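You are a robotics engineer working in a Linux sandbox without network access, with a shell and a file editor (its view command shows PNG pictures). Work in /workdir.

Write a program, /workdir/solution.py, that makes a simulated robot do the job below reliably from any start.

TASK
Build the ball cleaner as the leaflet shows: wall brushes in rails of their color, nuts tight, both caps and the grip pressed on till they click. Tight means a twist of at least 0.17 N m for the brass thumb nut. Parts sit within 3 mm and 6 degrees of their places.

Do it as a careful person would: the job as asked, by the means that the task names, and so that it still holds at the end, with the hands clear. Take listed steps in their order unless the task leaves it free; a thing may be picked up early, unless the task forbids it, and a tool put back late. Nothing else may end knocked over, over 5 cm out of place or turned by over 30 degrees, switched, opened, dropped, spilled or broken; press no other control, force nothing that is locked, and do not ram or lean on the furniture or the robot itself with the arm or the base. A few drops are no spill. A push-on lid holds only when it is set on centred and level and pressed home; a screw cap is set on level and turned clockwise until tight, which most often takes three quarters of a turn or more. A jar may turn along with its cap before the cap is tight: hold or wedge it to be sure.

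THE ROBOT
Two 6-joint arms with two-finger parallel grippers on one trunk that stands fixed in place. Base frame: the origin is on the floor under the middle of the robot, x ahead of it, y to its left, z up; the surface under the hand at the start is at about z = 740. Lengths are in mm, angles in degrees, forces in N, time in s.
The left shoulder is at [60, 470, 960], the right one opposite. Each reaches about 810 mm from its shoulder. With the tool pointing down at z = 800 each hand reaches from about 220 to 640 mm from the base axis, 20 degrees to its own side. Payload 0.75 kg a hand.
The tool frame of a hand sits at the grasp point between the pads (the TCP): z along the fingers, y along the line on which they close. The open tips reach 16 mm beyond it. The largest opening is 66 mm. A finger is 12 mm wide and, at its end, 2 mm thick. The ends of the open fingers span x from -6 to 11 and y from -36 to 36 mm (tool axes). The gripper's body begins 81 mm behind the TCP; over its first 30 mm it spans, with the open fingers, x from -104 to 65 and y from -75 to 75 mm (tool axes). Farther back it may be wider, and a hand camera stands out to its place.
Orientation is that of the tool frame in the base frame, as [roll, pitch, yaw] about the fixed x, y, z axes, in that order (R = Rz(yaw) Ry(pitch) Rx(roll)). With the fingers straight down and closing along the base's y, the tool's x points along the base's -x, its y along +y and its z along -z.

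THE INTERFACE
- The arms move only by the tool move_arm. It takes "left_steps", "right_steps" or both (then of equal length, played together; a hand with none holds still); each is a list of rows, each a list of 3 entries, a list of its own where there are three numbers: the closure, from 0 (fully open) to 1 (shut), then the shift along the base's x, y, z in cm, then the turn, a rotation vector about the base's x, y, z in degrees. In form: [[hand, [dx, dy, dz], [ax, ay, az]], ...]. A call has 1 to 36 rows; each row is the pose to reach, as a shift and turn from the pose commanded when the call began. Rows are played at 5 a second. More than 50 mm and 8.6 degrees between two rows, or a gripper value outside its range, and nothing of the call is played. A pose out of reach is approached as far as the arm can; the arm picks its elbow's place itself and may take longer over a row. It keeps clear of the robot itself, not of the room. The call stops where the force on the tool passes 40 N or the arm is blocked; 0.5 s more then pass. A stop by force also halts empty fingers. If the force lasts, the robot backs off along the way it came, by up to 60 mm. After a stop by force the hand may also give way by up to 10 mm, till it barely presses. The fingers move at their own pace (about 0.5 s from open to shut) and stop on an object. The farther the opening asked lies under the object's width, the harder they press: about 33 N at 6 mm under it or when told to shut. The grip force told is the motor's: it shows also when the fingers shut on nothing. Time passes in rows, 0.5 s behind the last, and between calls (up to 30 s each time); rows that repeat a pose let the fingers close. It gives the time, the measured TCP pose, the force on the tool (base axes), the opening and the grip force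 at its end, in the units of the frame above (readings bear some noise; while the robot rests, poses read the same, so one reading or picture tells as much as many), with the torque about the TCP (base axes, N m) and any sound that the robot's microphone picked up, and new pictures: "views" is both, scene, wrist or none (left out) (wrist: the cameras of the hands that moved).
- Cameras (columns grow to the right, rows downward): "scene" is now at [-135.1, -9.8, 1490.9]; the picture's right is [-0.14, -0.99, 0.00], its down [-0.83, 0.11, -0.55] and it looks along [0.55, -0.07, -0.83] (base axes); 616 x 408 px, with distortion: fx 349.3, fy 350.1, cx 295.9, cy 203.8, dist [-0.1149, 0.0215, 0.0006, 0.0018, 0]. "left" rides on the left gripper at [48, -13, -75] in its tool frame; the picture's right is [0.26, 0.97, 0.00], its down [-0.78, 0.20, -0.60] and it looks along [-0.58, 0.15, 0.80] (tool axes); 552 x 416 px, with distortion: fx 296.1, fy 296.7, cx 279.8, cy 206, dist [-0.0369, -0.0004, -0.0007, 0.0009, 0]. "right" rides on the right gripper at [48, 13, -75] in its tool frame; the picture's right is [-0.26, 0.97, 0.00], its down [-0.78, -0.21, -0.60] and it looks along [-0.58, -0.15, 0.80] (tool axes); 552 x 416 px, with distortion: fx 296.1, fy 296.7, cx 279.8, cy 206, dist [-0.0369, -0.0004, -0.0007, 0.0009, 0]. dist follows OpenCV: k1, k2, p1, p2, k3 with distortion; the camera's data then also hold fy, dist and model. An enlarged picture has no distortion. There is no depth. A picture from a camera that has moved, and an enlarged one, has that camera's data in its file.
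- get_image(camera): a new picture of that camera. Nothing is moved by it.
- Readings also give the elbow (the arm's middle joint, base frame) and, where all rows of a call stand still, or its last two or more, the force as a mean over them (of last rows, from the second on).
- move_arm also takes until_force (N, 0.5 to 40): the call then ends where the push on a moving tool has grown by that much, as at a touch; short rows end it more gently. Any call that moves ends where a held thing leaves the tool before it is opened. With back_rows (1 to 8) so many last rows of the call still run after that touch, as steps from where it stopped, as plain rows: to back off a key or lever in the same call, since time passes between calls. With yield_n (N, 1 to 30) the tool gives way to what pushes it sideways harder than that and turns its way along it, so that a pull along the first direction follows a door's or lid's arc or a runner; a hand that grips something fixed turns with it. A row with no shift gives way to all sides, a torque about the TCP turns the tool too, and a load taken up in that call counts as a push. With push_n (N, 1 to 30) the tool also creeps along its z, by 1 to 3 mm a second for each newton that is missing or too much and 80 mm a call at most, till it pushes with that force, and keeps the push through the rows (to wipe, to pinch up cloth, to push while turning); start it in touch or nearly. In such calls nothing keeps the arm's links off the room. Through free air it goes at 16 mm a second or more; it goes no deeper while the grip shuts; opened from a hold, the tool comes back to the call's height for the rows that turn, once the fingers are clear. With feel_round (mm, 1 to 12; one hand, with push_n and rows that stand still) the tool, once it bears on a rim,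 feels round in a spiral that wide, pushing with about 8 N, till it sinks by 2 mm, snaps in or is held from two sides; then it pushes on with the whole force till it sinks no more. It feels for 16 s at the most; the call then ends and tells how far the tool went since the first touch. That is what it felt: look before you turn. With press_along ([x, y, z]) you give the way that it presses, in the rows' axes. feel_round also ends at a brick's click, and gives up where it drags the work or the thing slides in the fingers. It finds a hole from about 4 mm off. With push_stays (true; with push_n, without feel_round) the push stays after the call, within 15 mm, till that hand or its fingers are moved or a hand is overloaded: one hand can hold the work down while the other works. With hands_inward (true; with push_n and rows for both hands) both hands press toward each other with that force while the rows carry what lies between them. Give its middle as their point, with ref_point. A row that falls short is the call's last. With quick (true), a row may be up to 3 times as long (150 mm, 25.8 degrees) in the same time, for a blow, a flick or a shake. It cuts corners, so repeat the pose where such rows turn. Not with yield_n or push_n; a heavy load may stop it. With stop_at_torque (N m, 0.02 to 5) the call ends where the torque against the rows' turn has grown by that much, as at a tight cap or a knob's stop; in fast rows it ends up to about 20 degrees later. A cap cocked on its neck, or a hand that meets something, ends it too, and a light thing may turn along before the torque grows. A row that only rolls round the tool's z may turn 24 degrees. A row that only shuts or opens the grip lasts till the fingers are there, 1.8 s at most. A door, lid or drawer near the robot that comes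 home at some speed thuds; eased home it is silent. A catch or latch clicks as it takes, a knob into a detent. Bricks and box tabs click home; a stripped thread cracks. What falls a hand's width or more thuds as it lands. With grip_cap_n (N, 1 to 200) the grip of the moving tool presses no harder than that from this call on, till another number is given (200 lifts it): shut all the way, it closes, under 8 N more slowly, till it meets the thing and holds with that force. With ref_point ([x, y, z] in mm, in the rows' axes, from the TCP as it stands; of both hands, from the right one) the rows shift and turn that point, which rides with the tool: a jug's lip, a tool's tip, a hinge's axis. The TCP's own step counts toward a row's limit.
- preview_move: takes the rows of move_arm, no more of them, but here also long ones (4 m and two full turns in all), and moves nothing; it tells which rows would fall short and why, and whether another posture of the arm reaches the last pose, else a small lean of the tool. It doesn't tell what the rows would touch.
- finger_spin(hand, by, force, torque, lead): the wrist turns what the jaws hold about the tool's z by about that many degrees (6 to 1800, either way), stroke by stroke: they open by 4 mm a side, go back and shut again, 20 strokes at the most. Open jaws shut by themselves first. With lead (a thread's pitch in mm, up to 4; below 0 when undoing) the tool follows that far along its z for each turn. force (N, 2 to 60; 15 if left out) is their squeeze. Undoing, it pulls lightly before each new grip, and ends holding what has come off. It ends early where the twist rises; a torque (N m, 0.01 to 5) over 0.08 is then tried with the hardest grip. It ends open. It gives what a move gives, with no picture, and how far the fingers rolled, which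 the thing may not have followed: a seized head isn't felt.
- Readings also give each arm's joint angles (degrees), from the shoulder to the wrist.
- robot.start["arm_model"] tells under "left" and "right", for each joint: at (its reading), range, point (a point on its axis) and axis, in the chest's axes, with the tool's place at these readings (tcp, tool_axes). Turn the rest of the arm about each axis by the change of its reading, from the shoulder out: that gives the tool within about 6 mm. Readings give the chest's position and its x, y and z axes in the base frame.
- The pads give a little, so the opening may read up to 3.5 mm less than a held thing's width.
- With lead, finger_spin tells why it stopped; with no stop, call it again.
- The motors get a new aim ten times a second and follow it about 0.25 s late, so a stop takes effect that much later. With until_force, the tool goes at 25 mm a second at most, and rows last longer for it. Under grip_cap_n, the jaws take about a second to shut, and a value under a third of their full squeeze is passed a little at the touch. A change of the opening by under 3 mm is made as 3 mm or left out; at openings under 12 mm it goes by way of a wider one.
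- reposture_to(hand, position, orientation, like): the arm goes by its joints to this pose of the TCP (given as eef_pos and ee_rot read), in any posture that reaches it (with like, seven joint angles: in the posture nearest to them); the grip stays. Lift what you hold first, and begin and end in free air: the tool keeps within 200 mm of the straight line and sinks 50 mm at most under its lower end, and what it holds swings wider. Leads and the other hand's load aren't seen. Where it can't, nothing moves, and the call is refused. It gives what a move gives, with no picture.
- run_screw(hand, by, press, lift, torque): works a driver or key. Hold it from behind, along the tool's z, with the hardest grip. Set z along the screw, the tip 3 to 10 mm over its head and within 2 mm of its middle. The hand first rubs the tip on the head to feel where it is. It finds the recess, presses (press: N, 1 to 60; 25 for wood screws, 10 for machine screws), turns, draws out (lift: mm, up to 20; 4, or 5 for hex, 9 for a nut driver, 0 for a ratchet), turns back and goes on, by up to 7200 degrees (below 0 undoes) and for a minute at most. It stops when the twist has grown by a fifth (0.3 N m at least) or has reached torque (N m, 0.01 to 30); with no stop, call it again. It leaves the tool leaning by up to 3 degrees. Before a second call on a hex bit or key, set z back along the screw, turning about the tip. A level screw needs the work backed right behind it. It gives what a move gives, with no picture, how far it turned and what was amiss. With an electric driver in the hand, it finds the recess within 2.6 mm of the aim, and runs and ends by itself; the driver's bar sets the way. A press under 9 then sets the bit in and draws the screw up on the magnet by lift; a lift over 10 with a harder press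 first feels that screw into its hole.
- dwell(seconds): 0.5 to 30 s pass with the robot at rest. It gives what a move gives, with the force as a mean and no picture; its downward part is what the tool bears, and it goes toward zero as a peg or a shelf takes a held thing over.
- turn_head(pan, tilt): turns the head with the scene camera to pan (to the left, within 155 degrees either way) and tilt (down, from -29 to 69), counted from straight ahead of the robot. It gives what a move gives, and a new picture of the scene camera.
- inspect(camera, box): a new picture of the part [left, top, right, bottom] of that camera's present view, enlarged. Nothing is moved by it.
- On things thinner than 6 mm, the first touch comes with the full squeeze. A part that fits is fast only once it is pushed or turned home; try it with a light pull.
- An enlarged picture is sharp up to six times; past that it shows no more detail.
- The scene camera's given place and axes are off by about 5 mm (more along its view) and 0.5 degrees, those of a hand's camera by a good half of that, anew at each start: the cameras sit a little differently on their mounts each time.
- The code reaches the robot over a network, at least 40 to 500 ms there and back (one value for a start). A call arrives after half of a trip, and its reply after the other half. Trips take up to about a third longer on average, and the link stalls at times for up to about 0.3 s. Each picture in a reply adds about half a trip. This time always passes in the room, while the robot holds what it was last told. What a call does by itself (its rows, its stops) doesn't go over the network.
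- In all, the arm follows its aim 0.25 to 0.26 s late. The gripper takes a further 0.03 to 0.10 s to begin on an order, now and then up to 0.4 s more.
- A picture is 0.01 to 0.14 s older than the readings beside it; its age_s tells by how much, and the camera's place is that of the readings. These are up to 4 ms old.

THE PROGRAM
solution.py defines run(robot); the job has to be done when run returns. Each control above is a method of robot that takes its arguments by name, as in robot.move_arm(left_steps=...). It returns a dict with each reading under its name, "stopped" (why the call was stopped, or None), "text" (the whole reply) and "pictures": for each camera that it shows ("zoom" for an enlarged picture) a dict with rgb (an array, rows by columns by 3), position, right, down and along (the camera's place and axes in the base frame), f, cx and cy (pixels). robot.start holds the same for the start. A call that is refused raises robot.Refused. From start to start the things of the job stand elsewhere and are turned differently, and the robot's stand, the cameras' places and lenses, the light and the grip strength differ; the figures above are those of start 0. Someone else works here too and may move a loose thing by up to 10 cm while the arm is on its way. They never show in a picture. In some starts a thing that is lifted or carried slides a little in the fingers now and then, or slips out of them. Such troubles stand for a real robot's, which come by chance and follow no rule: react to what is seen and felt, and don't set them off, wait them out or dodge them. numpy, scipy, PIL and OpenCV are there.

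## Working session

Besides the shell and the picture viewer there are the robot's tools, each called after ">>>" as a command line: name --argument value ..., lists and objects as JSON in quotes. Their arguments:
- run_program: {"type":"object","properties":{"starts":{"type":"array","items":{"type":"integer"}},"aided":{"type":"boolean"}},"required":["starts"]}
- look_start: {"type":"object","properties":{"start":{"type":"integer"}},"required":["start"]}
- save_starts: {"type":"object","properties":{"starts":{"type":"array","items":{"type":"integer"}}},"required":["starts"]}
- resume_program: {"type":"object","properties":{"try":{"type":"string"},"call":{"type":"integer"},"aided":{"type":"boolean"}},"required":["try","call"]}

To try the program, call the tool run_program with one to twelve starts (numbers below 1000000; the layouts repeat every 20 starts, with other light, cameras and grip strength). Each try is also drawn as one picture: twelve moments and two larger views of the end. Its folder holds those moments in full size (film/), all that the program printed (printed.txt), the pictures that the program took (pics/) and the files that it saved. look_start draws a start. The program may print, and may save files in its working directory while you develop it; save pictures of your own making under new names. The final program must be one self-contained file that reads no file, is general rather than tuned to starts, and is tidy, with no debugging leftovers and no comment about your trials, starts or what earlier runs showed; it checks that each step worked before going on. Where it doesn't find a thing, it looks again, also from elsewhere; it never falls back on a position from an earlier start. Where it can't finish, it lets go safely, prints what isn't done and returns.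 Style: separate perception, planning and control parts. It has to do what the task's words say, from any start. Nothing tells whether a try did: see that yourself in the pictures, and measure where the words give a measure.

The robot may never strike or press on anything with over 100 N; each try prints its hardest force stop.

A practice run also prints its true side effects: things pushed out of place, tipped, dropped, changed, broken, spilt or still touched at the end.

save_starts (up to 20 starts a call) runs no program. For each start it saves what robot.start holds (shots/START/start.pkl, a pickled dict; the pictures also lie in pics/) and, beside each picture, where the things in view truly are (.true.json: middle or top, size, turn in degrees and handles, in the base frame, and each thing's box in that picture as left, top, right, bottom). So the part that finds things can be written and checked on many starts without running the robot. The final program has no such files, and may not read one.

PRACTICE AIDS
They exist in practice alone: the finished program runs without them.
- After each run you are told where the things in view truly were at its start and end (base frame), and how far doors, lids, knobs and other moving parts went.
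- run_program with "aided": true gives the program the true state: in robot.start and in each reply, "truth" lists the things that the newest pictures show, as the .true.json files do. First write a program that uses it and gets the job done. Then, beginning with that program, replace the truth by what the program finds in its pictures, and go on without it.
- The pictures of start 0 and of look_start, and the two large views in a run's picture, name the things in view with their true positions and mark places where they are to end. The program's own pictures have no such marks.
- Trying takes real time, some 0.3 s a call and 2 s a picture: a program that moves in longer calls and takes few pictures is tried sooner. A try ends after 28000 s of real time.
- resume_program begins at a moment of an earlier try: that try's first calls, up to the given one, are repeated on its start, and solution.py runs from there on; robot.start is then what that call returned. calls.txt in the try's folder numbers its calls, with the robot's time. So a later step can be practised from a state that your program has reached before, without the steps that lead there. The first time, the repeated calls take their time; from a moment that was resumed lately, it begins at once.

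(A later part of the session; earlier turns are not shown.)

```bash
cd /workdir && for k in 3; do echo == $k; awk '/PINCH nut/{f=1} f' runs/015_start$k/say.txt | grep "PINCH\|LOWERED\|spun\|TRUTH nut\|MISHAP\|seen at\|RELEASED\|HALT\|more\|REFUS" | sed "s/{'size'.*'tilt'/tilt/; s/'foot_top_z'//; s/stopped in row/STOP/; s/(right hand).*measured one//" | cut -c1-170 | head -48; done; echo == 5;  awk '/PINCH nut/{f=1} f' runs/015_start5/say.txt | grep "PINCH\|>>\|TRUTH nut\|MISHAP\|seen at\|RELEASED\|HALT\|LOWERED nut" | sed "s/{'size'.*'tilt'/tilt/; s/'foot_top_z'//" | cut -c1-170 | head -40
```

```text
== 3
[108 163.8] ===== PINCH nut right [ 0  0 11] 200 34 at [ 673. -155.  750.]
[123 185.0]   LOWERED nut [-1.9  1.1  0.3  0.1  0.3 -0.3] F [-2.1 -4.   6.4]
[126 188.1]   RELEASED nut [-0.3  0.2 -0.1  0.2 -1.5 -0. ]
[126 188.1] ===== PINCH nut right [ 3. -0. 11.] 180 0 at [460. -60. 739.]
[141 207.3]   LOWERED nut [ 1.2 -0.4  4.9 -0.1 -0.2  0. ] F [-0.1 -0.7  4.2]
[142 207.3]   seen at [ 0.8 -0.5  4.8 -0.1 -0.3 -0.2]
[142 207.3]    TRUTH nut [-31.3 -82.4  94.5] 57.0 tilt: 0, : [835.0, 852.0]}
[144 211.1]   spun own 0 150 None [   0.7   -0.9    4.8   -2.2    0.9 -150. ] F [-0.2 -1.7  9.6] T [ 0.15 -0.03  0.07] w 23.8 J7 143.0
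[145 211.1]    TRUTH nut [-30.3 -82.5  94.5] -93.0 tilt: 0, : [834.0, 852.0]}
[152 223.6]   spun own 1 150 None [  2.4   0.4   4.9   0.1   0.5 -11.3] F [ 1.3 -0.5  1.7] T [ 0.15 -0.18  0.18] w 23.5 J7 5.0
[153 223.6]    TRUTH nut [-30.4 -83.5  94.5] 149.0 tilt: 0, : [834.0, 851.0]}
[154 226.1]   spun own 1 149 None [  -0.5   -0.6    4.2   -3.3    1.8 -160.8] F [1.2 1.6 2.4] T [ 0.06 -0.04  0.05] w 22.3 J7 154.0
[155 226.1]    TRUTH nut [-30.4 -83.5  93.5] 9.0 tilt: 0, : [834.0, 851.0]}
[162 238.5]   spun own 2 150 None [  2.8   0.8   3.4   0.4   0.8 -10.8] F [1.9 2.  6.8] T [-0.17 -0.08  0.14] w 23.4 J7 5.0
[163 238.5]    TRUTH nut [-30.3 -82.5  93.5] -143.0 tilt: 0, : [833.0, 850.0]}
[164 240.9]   spun own 2 149 None [   0.8    0.2    2.6   -3.9    2.6 -160.3] F [1.2 1.6 4.4] T [ 0.04 -0.08  0.07] w 23.1 J7 154.0
[165 240.9]    TRUTH nut [-30.3 -82.5  92.5] 65.0 tilt: 0, : [833.0, 850.0]}
[172 253.3]   spun own 3 150 None [  2.7   1.2   2.2   0.9   1.8 -10.1] F [1.2 1.1 2.1] T [ 0.   -0.19  0.06] w 23.8 J7 5.0
[173 253.3]    TRUTH nut [-30.4 -83.5  92.5] -90.0 tilt: 0, : [833.0, 850.0]}
[174 255.8]   spun own 3 149 None [   1.2    0.8    1.5   -4.7    3.6 -160. ] F [2.5 1.5 4.5] T [ 0.07 -0.11  0.06] w 23.8 J7 155.0
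[175 255.8]    TRUTH nut [-30.4 -83.5  92.5] 119.0 tilt: 0, : [832.0, 849.0]}
[182 269.1]   spun own 4 150 None [ 3.2  2.1  1.4  1.5  2.6 -9.7] F [3.3 3.5 4.9] T [-0.08 -0.03  0.09] w 22.3 J7 5.0
[183 269.1]    TRUTH nut [-30.8 -82.   91.5] -19.0 tilt: 0, : [832.0, 849.0]}
[184 271.6]   spun own 4 149 None [   1.5    1.3    0.4   -5.2    4.5 -158.9] F [2.2 3.5 6.7] T [-0.1   0.01  0.06] w 22.3 J7 154.0
[185 271.6]    TRUTH nut [-30.8 -82.   91.5] -168.0 tilt: 0, : [831.0, 848.0]}
[192 284.0]   spun own 5 150 None [ 4.6  2.3 -0.   2.   2.8 -8.8] F [1.3 1.4 4.1] T [-0.14 -0.08  0.08] w 23.5 J7 5.0
[193 284.0]    TRUTH nut [-29.9 -83.1  90.5] 40.0 tilt: 0, : [831.0, 848.0]}
[194 286.4]   spun own 5 149 None [  -0.1    1.    -0.8   -6.4    5.2 -158.4] F [1.6 2.6 5.7] T [-0.06  0.06  0.03] w 22.3 J7 154.0
[195 286.4]    TRUTH nut [-29.9 -83.1  90.5] -121.0 tilt: 0, : [830.0, 847.0]}
[202 298.8]   spun own 6 150 None [ 4.4  2.6 -2.4  2.3  3.5 -8.1] F [2.  2.2 2.1] T [-0.15 -0.11  0.1 ] w 23.7 J7 4.0
[203 298.8]    TRUTH nut [-29.9 -83.1  90.5] 87.0 tilt: 0, : [830.0, 847.0]}
[204 301.5]   spun own 6 149 None [  -0.1    1.2   -3.3   -7.2    6.1 -157.7] F [2.7 4.2 3. ] T [-0.11  0.01  0.08] w 22.3 J7 155.0
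[205 301.5]    TRUTH nut [-29.9 -83.1  89.5] -73.0 tilt: 0, : [830.0, 847.0]}
[213 313.7]   RELEASED nut [ 0.1  0.1  0.8 -0.1 -0.1  0. ]
[213 313.7]    TRUTH nut [-29.9 -83.1  89.5] -72.0 tilt: 0, : [830.0, 847.0]}
[213 313.7] ===== PINCH port cap right [0 0 9] 220 0 at [ 468. -167.  748.]
[229 336.9]   LOWERED port cap [-0.6 -0.4  0.4 -0.1  0.2 -0.1] F [0.9 1.  6.5]
[230 336.9]   seen at [-0.5 -0.4  0.7 -0.   0.2 -0.1]
[233 340.2]   RELEASED port cap [-0.1 -0.1  1.   0.2  0.2  0. ]
[242 350.9] ===== PINCH nut right [ 0  0 11] 220 18 at [ 605. -155.  749.]
[260 373.7]   LOWERED nut [-1.2  0.1 -0.8 -0.1  0.4 -0.1] F [-0.1  1.   3.9]
[263 376.8]   RELEASED nut [-0.2  0.1  0.1  1.5 -0.6 -0. ]
[263 376.8]    TRUTH nut [-29.9 -83.1  89.5] -72.0 tilt: 0, : [830.0, 847.0]}
[263 376.8] ===== PINCH nut right [ 3.  1. 11.] 200 0 at [460. -60. 740.]
[281 396.9]   LOWERED nut [-0.5 -0.5  6.3 -0.  -0.1 -0.1] F [6.2 9.4 0.6]
[282 396.9]   seen at [-0.5 -0.2  6.1  0.1 -0.8 -0.2]
[282 396.9]    TRUTH nut [-29.9 -83.1  89.5] -72.0 tilt: 0, : [830.0, 847.0]}
[282 396.9]    TRUTH nut [88.5 -0.  94.5] 19.0 tilt: 0, : [835.0, 852.0]}
== 5
[115 161.5] ===== PINCH nut right [ 0  0 11] 200 42 at [ 683. -155.  748.]
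[130 181.4]   LOWERED nut [-0.4 -0.3 -0.6 -0.4  0.5 -0.1] F [-4.7 -2.3  8.9]
[133 184.4]   RELEASED nut [-0.1 -0.1  0.1 -0.1 -1.  -0. ]
[133 184.4] ===== PINCH nut right [ 3.  1. 11.] 200 0 at [ 400. -240.  738.]
[149 201.7]   LOWERED nut [ 0.5 -0.6 12.9 -0.3  0.4  0. ] F [-0.2 -0.1  5.8]
[151 203.9]   LOWERED nut [-0.3 -0.1 12.2 -0.1  0.5  0. ] F [-0.8 -3.  10. ]
[154 207.3]   LOWERED nut [ 0.3 -0.   6.5 -0.1  0.   0.1] F [-2.8 -4.5  0.5]
[155 207.3]   seen at [ 0.1  0.3  6.5  0.1 -0.3  0. ]
[155 207.3]    TRUTH nut [-29.9 -83.   96.5] 38.0 tilt: 1, : [836.0, 854.0]}
[156 276.5]    >> finger_spin it turns too hard, or the strokes slip, at about 0.22 N m || fingers rolled: 668.0 | strokes: 6 | stopped: it turns too hard, or the strokes
[157 276.5]    TRUTH nut [-30.9 -82.9  93.5] 51.0 tilt: 0, : [833.0, 850.0]}
[160 279.6]   RELEASED nut [ 0.3 -0.7  3.1 -0.7 -1.4 -0. ]
[160 279.6]    TRUTH nut [-30.9 -82.9  93.5] 51.0 tilt: 0, : [833.0, 850.0]}
[160 279.6] ===== PINCH nut right [ 3.  1. 11.] 200 0 at [ 277. -126.  829.]
[174 296.4]   LOWERED nut [ 1.   0.5 11.7 -0.1  0.3  0.2] F [-2.2 -6.1 -3. ]
[176 298.5]   LOWERED nut [-0.8 -1.5 10.9 -0.5  0.8  0.2] F [-2.5 -7.  -1.2]
[178 300.7]   LOWERED nut [-1.3 -0.9 11.5 -0.2  0.7  0.2] F [-1.  -3.3 -3.7]
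[182 304.7]   LOWERED nut [-2.2 -1.2 13.9 -0.4  0.8  0.1] F [  2.1   5.7 -10.6]
[184 306.9]   LOWERED nut [-0.9  0.3 14.  -0.2  0.4 -0.2] F [-0.1  0.  -7.4]
[186 309.0]   LOWERED nut [ 1.1 -0.4 13.8 -0.3  0.2  0. ] F [-2.2 -3.9 -4.6]
[189 312.1]    >> move_arm stopped in row 3 (right hand): the held thing left the tool; the commanded pose is now the measured one || stopped in row 3 (right hand): the h
[189 312.1] MISHAP the nut slipped out of the fingers
[230 328.3] HALT the nut is nowhere to be seen
[230 328.3] ===== PINCH port cap right [0 0 9] 220 0 at [ 478. -169.  747.]
[246 349.4]   seen at [-0.7 -0.5  0.7  0.2  0.1  0.1]
[249 352.3]   RELEASED port cap [ 0.2 -0.2  0.9  0.5 -0.1  0. ]
[259 363.3]    >> move_arm None || heard: snap
[261 366.3] ===== PINCH nut right [ 0  0 11] 200 18 at [ 615. -157.  748.]
[279 390.0]   LOWERED nut [-0.3  1.   0.2  0.2  0.1 -0.3] F [-2.9 -2.1  4.6]
[282 393.0]   RELEASED nut [-0.   0.2  0.8 -0.1 -1.8 -0. ]
[282 393.0]    TRUTH nut [-30.8 -81.9  92.5] 33.0 tilt: 0, : [833.0, 850.0]}
[282 393.0] ===== PINCH nut right [ 2.  2. 11.] 220 0 at [460. -60. 740.]
[299 412.8]   LOWERED nut [-1.3  0.1 20.   0.   0.3 -0.1] F [-2.9 -3.7 15.3]
[301 414.9]   LOWERED nut [-1.8 -0.3 19.5 -0.3  0.7 -0.1] F [-0.6 -2.5 14.2]
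[303 417.1]   LOWERED nut [-1.2 -0.3 19.4 -0.3  0.4 -0. ] F [-0.7 -3.6 13.4]
[307 420.7]   LOWERED nut [-0.  -0.6 18.9 -0.1  0.4  0.1] F [-1.4 -6.1 15.1]
[309 422.9]   LOWERED nut [-0.4 -1.1 18.8 -0.   0.2 -0. ] F [-3.  -3.1 13.7]
[311 425.0]   LOWERED nut [-1.2 -1.2 18.8 -0.2  0.5  0. ] F [ 0.3 -1.3 13.5]
[315 428.6]   LOWERED nut [-0.7  0.6 19.5 -0.2  0.2  0. ] F [-0.9 -1.4 11.5]
[317 430.8]   LOWERED nut [-2.8 -0.2 19.4 -0.2  0.5 -0.1] F [-1.5 -5.  14.4]
```

```bash
cd /workdir && ls && wc -l src/*.py dev/*.py && ls runs | tail -5
```

```text
__pycache__
build.sh
dev
pics
runs
shots
solution.py
src
start0
tool_layouts.py
   292 src/a_geometry.py
   121 src/b_parts.py
   255 src/c_vision.py
   226 src/d_belief.py
   234 src/e_scene.py
   239 src/ea_plan.py
   194 src/f_control.py
   237 src/g_skills.py
   119 src/h_job.py
    88 dev/base.py
    22 dev/c1.py
    19 dev/c2.py
   104 dev/common.py
    14 dev/crop.py
    27 dev/d1.py
    37 dev/d2.py
     9 dev/d3.py
    51 dev/d4.py
     5 dev/d5.py
    15 dev/d6.py
    49 dev/dims.py
    16 dev/e1.py
    21 dev/e2.py
    17 dev/e3.py
    26 dev/e4.py
     8 dev/ed.py
     8 dev/fing.py
    65 dev/harness.py
    33 dev/k1.py
    32 dev/k10.py
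    22 dev/k11.py
    30 dev/k12.py
    22 dev/k2.py
    15 dev/k3.py
    20 dev/k4.py
    30 dev/k5.py
     8 dev/k6.py
    14 dev/k7.py
     5 dev/k8.py
    24 dev/k9.py
     9 dev/m1.py
    31 dev/m2.py
    43 dev/m3.py
     8 dev/m4.py
    11 dev/m5.py
    18 dev/m6.py
    27 dev/m7.py
     6 dev/m8.py
    25 dev/m9.py
    14 dev/mont.py
    18 dev/off.py
    26 dev/p1.py
    14 dev/plot.py
    23 dev/replay.py
    23 dev/s1.py
    24 dev/s2.py
    22 dev/s3.py
    21 dev/s4.py
    22 dev/s5.py
    24 dev/s6.py
     9 dev/s7.py
    14 dev/s8.py
     9 dev/t1.py
    18 dev/util.py
    12 dev/x1.py
    46 dev/x2.py
    42 dev/x3.py
    12 dev/x4.py
    30 dev/x5.py
    27 dev/x6.py
    31 dev/x7.py
    64 dev/x8.py
  3496 total
015_start5
015_start6
015_start7
015_start8
015_start9
```

```bash
cd /workdir && cat src/a_geometry.py src/b_parts.py
```

```text
"""Builds the ball cleaner from its leaflet with two soft arms and three cameras.

Lengths are in mm, angles in degrees, and poses are 4 x 4 matrices in the base frame.
"""
from collections import namedtuple

import cv2
import numpy as np
from scipy.linalg import block_diag
from scipy.spatial import ConvexHull
from scipy.spatial.transform import Rotation

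# =============================================================================
# Geometry: poses and solid shapes
# =============================================================================


def turn(vector):
    """Rotation matrix of a rotation vector."""
    return cv2.Rodrigues(np.radians(np.asarray(vector, float)))[0]


def turn_vector(rotation):
    return Rotation.from_matrix(rotation).as_rotvec(degrees=True)


def pose(position=(0, 0, 0), rotation=None):
    matrix = np.eye(4)
    matrix[:3, 3] = position
    if rotation is not None:
        matrix[:3, :3] = rotation
    return matrix


def upright(x=0.0, y=0.0, z=0.0, yaw=0.0):
    return pose((x, y, z), turn((0, 0, yaw)))


def inverse(matrix):
    return pose(-matrix[:3, :3].T @ matrix[:3, 3], matrix[:3, :3].T)


def apply(matrix, points):
    return np.asarray(points, float) @ matrix[:3, :3].T + matrix[:3, 3]


def twist_pose(twist):
    """Pose of six numbers: a shift and a rotation vector."""
    return pose(twist[:3], turn(twist[3:]))


def pose_twist(matrix):
    return np.r_[matrix[:3, 3], turn_vector(matrix[:3, :3])]


def adjoint(matrix):
    """Takes a small twist of the frame `matrix` to the frame that it is given in."""
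    rotation = matrix[:3, :3]
    result = np.kron(np.eye(2), rotation)
    result[:3, 3:] = np.radians(np.cross(matrix[:3, 3], rotation.T).T)
    return result


def spread(*sigmas):
    """Covariance of independent errors."""
    return np.diag(np.square(np.array(sigmas, float)))


def yaw_of(matrix):
    return np.degrees(np.arctan2(matrix[1, 0] - matrix[0, 1], matrix[0, 0] + matrix[1, 1]))


def tilt_of(matrix):
    return np.degrees(np.arccos(np.clip(matrix[2, 2], -1, 1)))


def wrap(angle, period=360.0):
    return (angle + period / 2) % period - period / 2


def polar(radius, angle):
    return radius * np.cos(np.radians(angle)), radius * np.sin(np.radians(angle))


def along(start, end, step):
    """Evenly spaced points inside a line, with its direction at each."""
    start, end = np.asarray(start, float), np.asarray(end, float)
    length = np.linalg.norm(end - start)
    count = max(1, round(length / step))
    points = start + np.outer((np.arange(count) + 0.5) / count, end - start)
    return points, np.tile((end - start) / length, (count, 1))


UP = np.array([0.0, 0.0, 1.0])


class Round:
    """An upright cylinder or cone; without a colour it is a hole."""

    def __init__(self, radius, low, high, colour=None, at=(0, 0), top_radius=None, edges=True):
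        self.radii = (radius, radius if top_radius is None else top_radius)
        self.low, self.high, self.colour, self.edges = low, high, colour, edges
        self.at = np.array(at, float)
        self.bounds = (np.r_[self.at - max(self.radii), low], np.r_[self.at + max(self.radii), high])

    def radius_at(self, z):
        return np.interp(z, (self.low, self.high), self.radii)

    def holds(self, x, y, z):
        near = np.hypot(x - self.at[0], y - self.at[1]) <= self.radius_at(z)
        return near & (z >= self.low) & (z <= self.high)

    def corners(self, step):
        """Points on its edges, each with the normals of the two faces that meet there."""
        for z, radius in zip((self.low, self.high), self.radii):
            count = max(12, round(2 * np.pi * radius / step))
            out = np.c_[(*polar(1, np.arange(count) * 360 / count), np.zeros(count))]
            yield np.r_[self.at, z] + radius * out, out, np.tile(UP, (count, 1))

    def flanks(self, step):
        """Points on its axis with their radii, from which its outline is found."""
        points = along((*self.at, self.low), (*self.at, self.high), step)[0]
        return np.c_[points, self.radius_at(points[:, 2])]


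class Prism:
    """An upright prism on a convex outline; without a colour it is a hole."""

    def __init__(self, outline, low, high, colour=None, edges=True):
        outline = np.array(outline, float)
        self.outline = outline[ConvexHull(outline).vertices]
        self.low, self.high, self.colour, self.edges = low, high, colour, edges
        sides = np.roll(self.outline, -1, axis=0) - self.outline
        self.normals = np.c_[sides[:, 1], -sides[:, 0], np.zeros(len(sides))]
        self.normals /= np.linalg.norm(self.normals, axis=1, keepdims=True)
        self.bounds = (np.r_[outline.min(0), low], np.r_[outline.max(0), high])

    def holds(self, x, y, z):
        within = True
        for corner, normal in zip(self.outline, self.normals):
            within = within & ((x - corner[0]) * normal[0] + (y - corner[1]) * normal[1] <= 0)
        return within & (z >= self.low) & (z <= self.high)

    def corners(self, step):
        for i, (corner, normal) in enumerate(zip(self.outline, self.normals)):
            following = self.outline[(i + 1) % len(self.outline)]
            lines = [((*corner, z), (*following, z), UP) for z in (self.low, self.high)]
            if normal @ self.normals[i - 1] < 0.6:
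                lines.append(((*corner, self.low), (*corner, self.high), self.normals[i - 1]))
            for start, end, other in lines:
                points = along(start, end, step)[0]
                yield points, np.tile(normal, (len(points), 1)), np.tile(other, (len(points), 1))

    def flanks(self, step):
        return np.zeros((0, 4))


def block(xs, ys, zs, colour=None, yaw=0.0, edges=True):
    outline = np.array([(x, y) for x in xs for y in ys], float) @ turn((0, 0, yaw))[:2, :2].T
    return Prism(outline, *zs, colour, edges)


def rounded(circles, low, high, colour):
    """A prism drawn tight round some circles, each given as (x, y, radius)."""
    angles = np.arange(0, 360, 15)
    outline = np.vstack([np.c_[polar(radius, angles)] + (x, y) for x, y, radius in circles])
    return Prism(outline, low, high, colour)


class Model:
    """A part made of shapes, added or cut away in their order, with points on its edges."""

    def __init__(self, shapes, step=2.5, cell=0.5):
        self.shapes, self.cell = shapes, cell
        solids = [shape for shape in shapes if shape.colour]
        self.low = np.min([shape.bounds[0] for shape in solids], axis=0)
        self.high = np.max([shape.bounds[1] for shape in solids], axis=0)
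        self.step, self._cells = step, None
        drawn = [shape for shape in shapes if shape.edges]
        found = [corner for shape in drawn for corner in shape.corners(step)]
        points, first, second = (np.vstack(column) for column in zip(*found))
        filled = sum(self.holds(points + 0.2 * (a * first + b * second)).astype(int)
                     for a in (-1, 1) for b in (-1, 1))
        real = filled % 2 == 1
        self.points, self.tangents = points[real], np.cross(first, second)[real]
        self.flanks = np.vstack([np.zeros((0, 4))] + [s.flanks(step) for s in drawn if s.colour])

    def shape_at(self, points):
        """Index of the shape that fills each point, or -1."""
        index = np.full(len(points), -1)
        for i, shape in enumerate(self.shapes):
            index[shape.holds(*points.T)] = i if shape.colour else -1
        return index

    def holds(self, points):
        return self.shape_at(points) >= 0

    @property
    def cells(self):
        """The part as a grid of shape numbers (0 is empty), to trace lines of sight through."""
        if self._cells is None:
            axes = [np.arange(a + self.cell / 2, b, self.cell) for a, b in zip(self.low, self.high)]
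            self._cells = np.zeros([len(axis) for axis in axes], np.uint8)
            for i, shape in enumerate(self.shapes):
                box = tuple(slice(*np.searchsorted(axis, ends))
                            for axis, ends in zip(axes, zip(*shape.bounds)))
                within = shape.holds(*np.ix_(*(axis[span] for axis, span in zip(axes, box))))
                self._cells[box][within] = i + 1 if shape.colour else 0
        return self._cells

    def edges(self, eye):
        """Edge points with their directions and a spot in the free air beside each.

        They take in the outlines of round sides as seen from `eye`.
        """
        centres, radii = self.flanks[:, :3], self.flanks[:, 3]
        toward = eye[:2] - centres[:, :2]
        bearing = np.degrees(np.arctan2(toward[:, 1], toward[:, 0]))
        half = np.degrees(np.arccos(np.minimum(radii / np.linalg.norm(toward, axis=1), 1)))
        found = [(self.points, self.tangents, self.points)]
        for side in (-1, 1):
            out = np.c_[(*polar(1, bearing + side * half), np.zeros(len(radii)))]
            rim = centres + out * radii[:, None]
            real = ~self.holds(rim + 0.3 * out) & self.holds(rim - 0.3 * out)
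            found.append((rim[real], np.tile(UP, (real.sum(), 1)), (rim + self.cell * out)[real]))
        return [np.vstack(column) for column in zip(*found)]

    def trace(self, starts, ends):
        """Shape numbers met along straight lines, one row for each line."""
        span = ends - starts
        span[np.abs(span) < 1e-9] = 1e-9
        a, b = (self.low - starts) / span, (self.high - starts) / span
        enter = np.maximum(np.minimum(a, b).max(1), 0)
        leave = np.minimum(np.maximum(a, b).min(1), 1)
        crossing = enter < leave
        if not crossing.any():
            return np.zeros((len(starts), 1), np.uint8)
        first = (starts + enter[:, None] * span - self.low)[crossing] / self.cell
        inside = ((leave - enter)[:, None] * span)[crossing] / self.cell
        count = int(np.linalg.norm(inside, axis=1).max() / 1.5) + 1
        shares = (np.arange(count, dtype=np.float32) + 0.5) / count
        index = tuple(np.clip((first[:, k, None] + inside[:, k, None] * shares).astype(int), 0, size - 1)
                      for k, size in enumerate(self.cells.shape))
        met = np.zeros((len(starts), count), np.uint8)
        met[crossing] = self.cells[index]
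        return met

    def surface(self, eye, count):
        """Some points on the faces that are seen from `eye`, with their colours."""
        filled = np.argwhere(self.cells[::2, ::2, ::2])
        inner = self.low + (2 * filled[np.random.default_rng(0).integers(len(filled), size=count)] + 0.5) * self.cell
        toward = (eye - inner) / np.linalg.norm(eye - inner, axis=1, keepdims=True)
        shares = np.arange(0, np.linalg.norm(self.high - self.low), 1.0)
        lines = inner[:, None] + toward[:, None] * shares[::-1, None]
        index = ((lines - self.low) / self.cell).astype(int)
        inside = np.all((lines >= self.low) & (index < self.cells.shape), axis=2)
        met = np.zeros(inside.shape, np.uint8)
        met[inside] = self.cells[tuple(index[inside].T)]
        first = np.arange(count), np.argmax(met > 0, axis=1)
        return lines[first], [self.shapes[number - 1].colour for number in met[first]]

    def hides(self, points, eye):
        toward = eye - points
        starts = points + 3 * self.cell * toward / np.linalg.norm(toward, axis=1, keepdims=True)
        return np.count_nonzero(self.trace(starts, np.tile(eye, (len(points), 1))), axis=1) > 1


class Wedge:
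    """A convex lump of the robot: it hides what lies behind it and has a few sharp edges."""

    def __init__(self, vertices, lines=()):
        self.vertices = np.array(vertices, float)
        self.planes = ConvexHull(self.vertices).equations
        sampled = [along(start, end, 1.5) for start, end in lines]
        self.points = np.vstack([np.zeros((0, 3))] + [points for points, _ in sampled])
        self.tangents = np.vstack([np.zeros((0, 3))] + [tangents for _, tangents in sampled])

    def edges(self, eye):
        return self.points, self.tangents, self.points

    def meets(self, points, margin):
        return np.any(np.all(points @ self.planes[:, :3].T + self.planes[:, 3] < margin, axis=1))

    def hides(self, points, eye):
        height = points @ self.planes[:, :3].T + self.planes[:, 3]
        rate = (eye - points) @ self.planes[:, :3].T
        crossing = -height / np.where(np.abs(rate) < 1e-9, 1e-9, rate)
        enter = np.where(rate < 0, crossing, 0).max(1)
        leave = np.where(rate >= 0, crossing, 1).min(1)
        return np.maximum(enter, 0) < leave


# =============================================================================
# The kit: shapes of the parts, their seats in the leaflet, and the robot's hand
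# =============================================================================

STUDS = [polar(88, angle) for angle in (0, 110, -110)]
RAILS = {45: "blue", -45: "red", -135: "blue", 135: "red"}
PORT = (-46, 0)
CRANK_PIN = (0, -62.5)
FLOOR, RAIL_TOP, RIM, POST_TOP, STUD_TOP = 16, 64, 78, 53, 103


# Each colour beside the table's: its tint, how far that may be off, and its least and most brightness.
Colour = namedtuple("Colour", "tint slack dark bright")
COLOURS = {
    "wood": Colour((1.17, 1.03, 0.81), 0.13, 0.55, 1.2), "cream": Colour((1.05, 1.02, 0.94), 0.09, 1.0, 1.5),
    "black": Colour((1.03, 1.0, 0.97), 0.35, 0.0, 0.4), "grey": Colour((1.05, 1.0, 0.95), 0.18, 0.15, 0.9),
    "steel": Colour((1.04, 1.0, 0.96), 0.17, 0.45, 0.85), "brass": Colour((1.5, 1.12, 0.37), 0.22, 0.3, 0.8),
    "yellow": Colour((1.43, 1.17, 0.4), 0.3, 0.1, 0.6), "orange": Colour((1.73, 0.92, 0.35), 0.25, 0.25, 0.8),
    "red": Colour((1.9, 0.62, 0.48), 0.33, 0.08, 0.7), "blue": Colour((0.52, 0.88, 1.6), 0.42, 0.08, 0.75),
    "teal": Colour((0.47, 1.28, 1.25), 0.27, 0.2, 0.85), "green": Colour((0.66, 1.45, 0.89), 0.18, 0.3, 0.65),
    "dark green": Colour((0.74, 1.31, 0.95), 0.3, 0.05, 0.5),
}


def tub_shapes():
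    shapes = [rounded([(x, y, 19.5) for x in (-75.5, 75.5) for y in (-75.5, 75.5)], 0, 8, "dark green"),
              Round(74.5, 8, 72.5, "dark green"), Round(79, 72.5, RIM, "dark green"), Round(70, FLOOR, RIM),
              Round(4, FLOOR, POST_TOP, "steel")]
    for at in STUDS:
        shapes += [Round(11, 8, RIM, "dark green", at), Round(3, RIM, STUD_TOP - 1, "steel", at)]
    heights = (FLOOR, RAIL_TOP)
    for angle, colour in RAILS.items():
        shapes += [block((56.5, 69.5), (-24.5, 24.5), heights, colour, angle),
                   block((59.75, 66.25), (-20.25, 20.25), heights, None, angle),
                   block((55, 60), (-16, 16), heights, None, angle)]
    return shapes


def ears(colour):
    return [shape for at in STUDS for shape in (Round(11, 0, 5, colour, at), Round(3.9, 0, 5, None, at))]


def wall_brush(colour, bristles):
    return [block((-3, 3), (-20, 20), (0, 60), colour),
            block((-13, -3), (-12, 12), (4, 48), bristles, edges=False)]


def rotor_shapes():
    paddles = [block((0, 44), (-1.75, 1.75), (1, 28), "orange", angle) for angle in (60, 180, -60)]
    return paddles + [Round(10.5, 0, 30, "orange"), Round(6, 30, 69, "steel"),
                      block((-4.25, 4.25), (-4.25, 4.25), (69, 79.5), "steel"), Round(3, 79.5, 87.5, "steel")]


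# `period` is the turn after which a thing looks the same again: 0 for a round one.
# `share` is the least share of its outline that shows as edges in a picture.
Kind = namedtuple("Kind", "period share model")
KINDS = {
    "board": Kind(180, 0.38, Model([block((-140, 140), (-160, 160), (0, 9), "wood")], 6, 1.5)),
    "tub": Kind(360, 0.42, Model(tub_shapes(), 3, 1)),
    "floor brush": Kind(0, 0.48, Model([Round(47, 0, 2.5, "black"), Round(45, 2.5, 13, "yellow", edges=False),
                                        Round(11.5, 2.5, 24, "black"), Round(4.4, 0, 24)])),
    "red wall brush": Kind(360, 0.48, Model(wall_brush("red", "black"))),
    "blue wall brush": Kind(360, 0.48, Model(wall_brush("blue", "grey"))),
    "rotor": Kind(360, 0.48, Model(rotor_shapes())),
    "seal ring": Kind(360, 0.48, Model([Round(79.5, 0, 5, "black"), Round(70.3, 0, 5)] + ears("black"), 3)),
    "lid": Kind(360, 0.4, Model([Round(79, 0, 5, "cream"), Round(10.2, 0, 5), Round(25, 5, 17, "cream", PORT),
                                 Round(22, 0, 17, None, PORT)] + ears("cream"), 3)),
    "nut": Kind(0, 0.56, Model([Round(6.75, 0, 7, "brass"), Round(12.4, 7, 17, "brass"), Round(3.7, 0, 14)], 2)),
    "port cap": Kind(0, 0.58, Model([Round(29, 0, 11.5, "green"), Round(27, 11.5, 13, "green", edges=False),
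                                     Round(25.5, 0, 9)])),
    "bushing": Kind(0, 0.6, Model([Round(9.5, 0, 6.5, "teal"), Round(14.9, 6.5, 19, "teal"), Round(6.4, 0, 19)], 2)),
    "crank": Kind(360, 0.47, Model([rounded([(0, 0, 12), (*CRANK_PIN, 9)], 0, 10, "steel"),
                                    block((-4.6, 4.6), (-4.6, 4.6), (0, 10)), Round(4, 10, 34, "steel", CRANK_PIN)], 2)),
    "shaft cap": Kind(0, 0.6, Model([Round(10.3, 0, 12.5, "black"), Round(5, 12.5, 15.5, "black", edges=False)], 2)),
    "grip": Kind(0, 0.56, Model([Round(10.8, 0, 31, "red"), Round(12.4, 31, 37, "red"),
                                 Round(6, 37, 40, "red", edges=False), Round(4.5, 0, 26)], 2)),
}
KIT = ["board", "board", "tub", "lid", "seal ring", "floor brush", "rotor", *["red wall brush", "blue wall brush"] * 2,
       "port cap", "crank", "grip", "bushing", "nut", "nut", "nut", "shaft cap"]
ON_PEGS = {"seal ring": 12, "lid": 12}


def finger(side):
    """The blade and the root of one finger, from the middle of its pad."""
    def mirrored(points):
        return [(x, side * y, z) for x, y, z in points]

    blade = [(x, y, 17.7) for x in (-2.2, 8.8) for y in (0, 3)]
    blade += [(x, y, -41.3) for x, y in ((21.3, 0), (-21.7, 3), (21.3, 26), (-21.7, 26))]
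    lines = (((7.9, 0.3, 16.7), (-1.5, 0.3, 16.7)), ((7.9, 1.5, 16.7), (16.9, 16.9, -24.3)),
             ((-1.5, 0, 16.7), (-15.6, 3.8, -24.3)))
    root = [(x, y, z) for y in (3, 36)
            for x, z in ((19, -35), (27, -41), (32, -54), (32, -79), (-28, -79), (-20, -39))]
    return Wedge(mirrored(blade), [mirrored(line) for line in lines]), Wedge(mirrored(root))


FINGERS = {side: finger(side) for side in (-1, 1)}


def fingers(width):
    return [(lump, pose((0, side * width / 2, 0))) for side in (-1, 1) for lump in FINGERS[side]]


def box(xs, ys, zs):
    return Wedge([(x, y, z) for x in xs for y in ys for z in zs])


PALM = [box((-104, 65), (-40, 40), (-81, -150)), box((-35, 35), (-75, 75), (-75, -125)),
        box((-40, 40), (-40, 40), (-125, -235)), box((35, 70), (-35, 35), (-62, -90))]
TRUNK = box((-300, 142), (-650, 650), (870, 902))
DOWN = pose(rotation=np.diag([-1.0, 1.0, -1.0]))
PINCH = np.array([3.0, 0.0, 11.0])
TIP = 6.7
OPEN = 66.0


def hand_pose(spot, yaw=0.0, lean=0.0):
    """The tool's pose with the fingers' pinch at a spot; it leans toward its camera."""
    return upright(*spot, yaw) @ pose(rotation=turn((0, -lean, 0))) @ DOWN @ pose(-PINCH)
```

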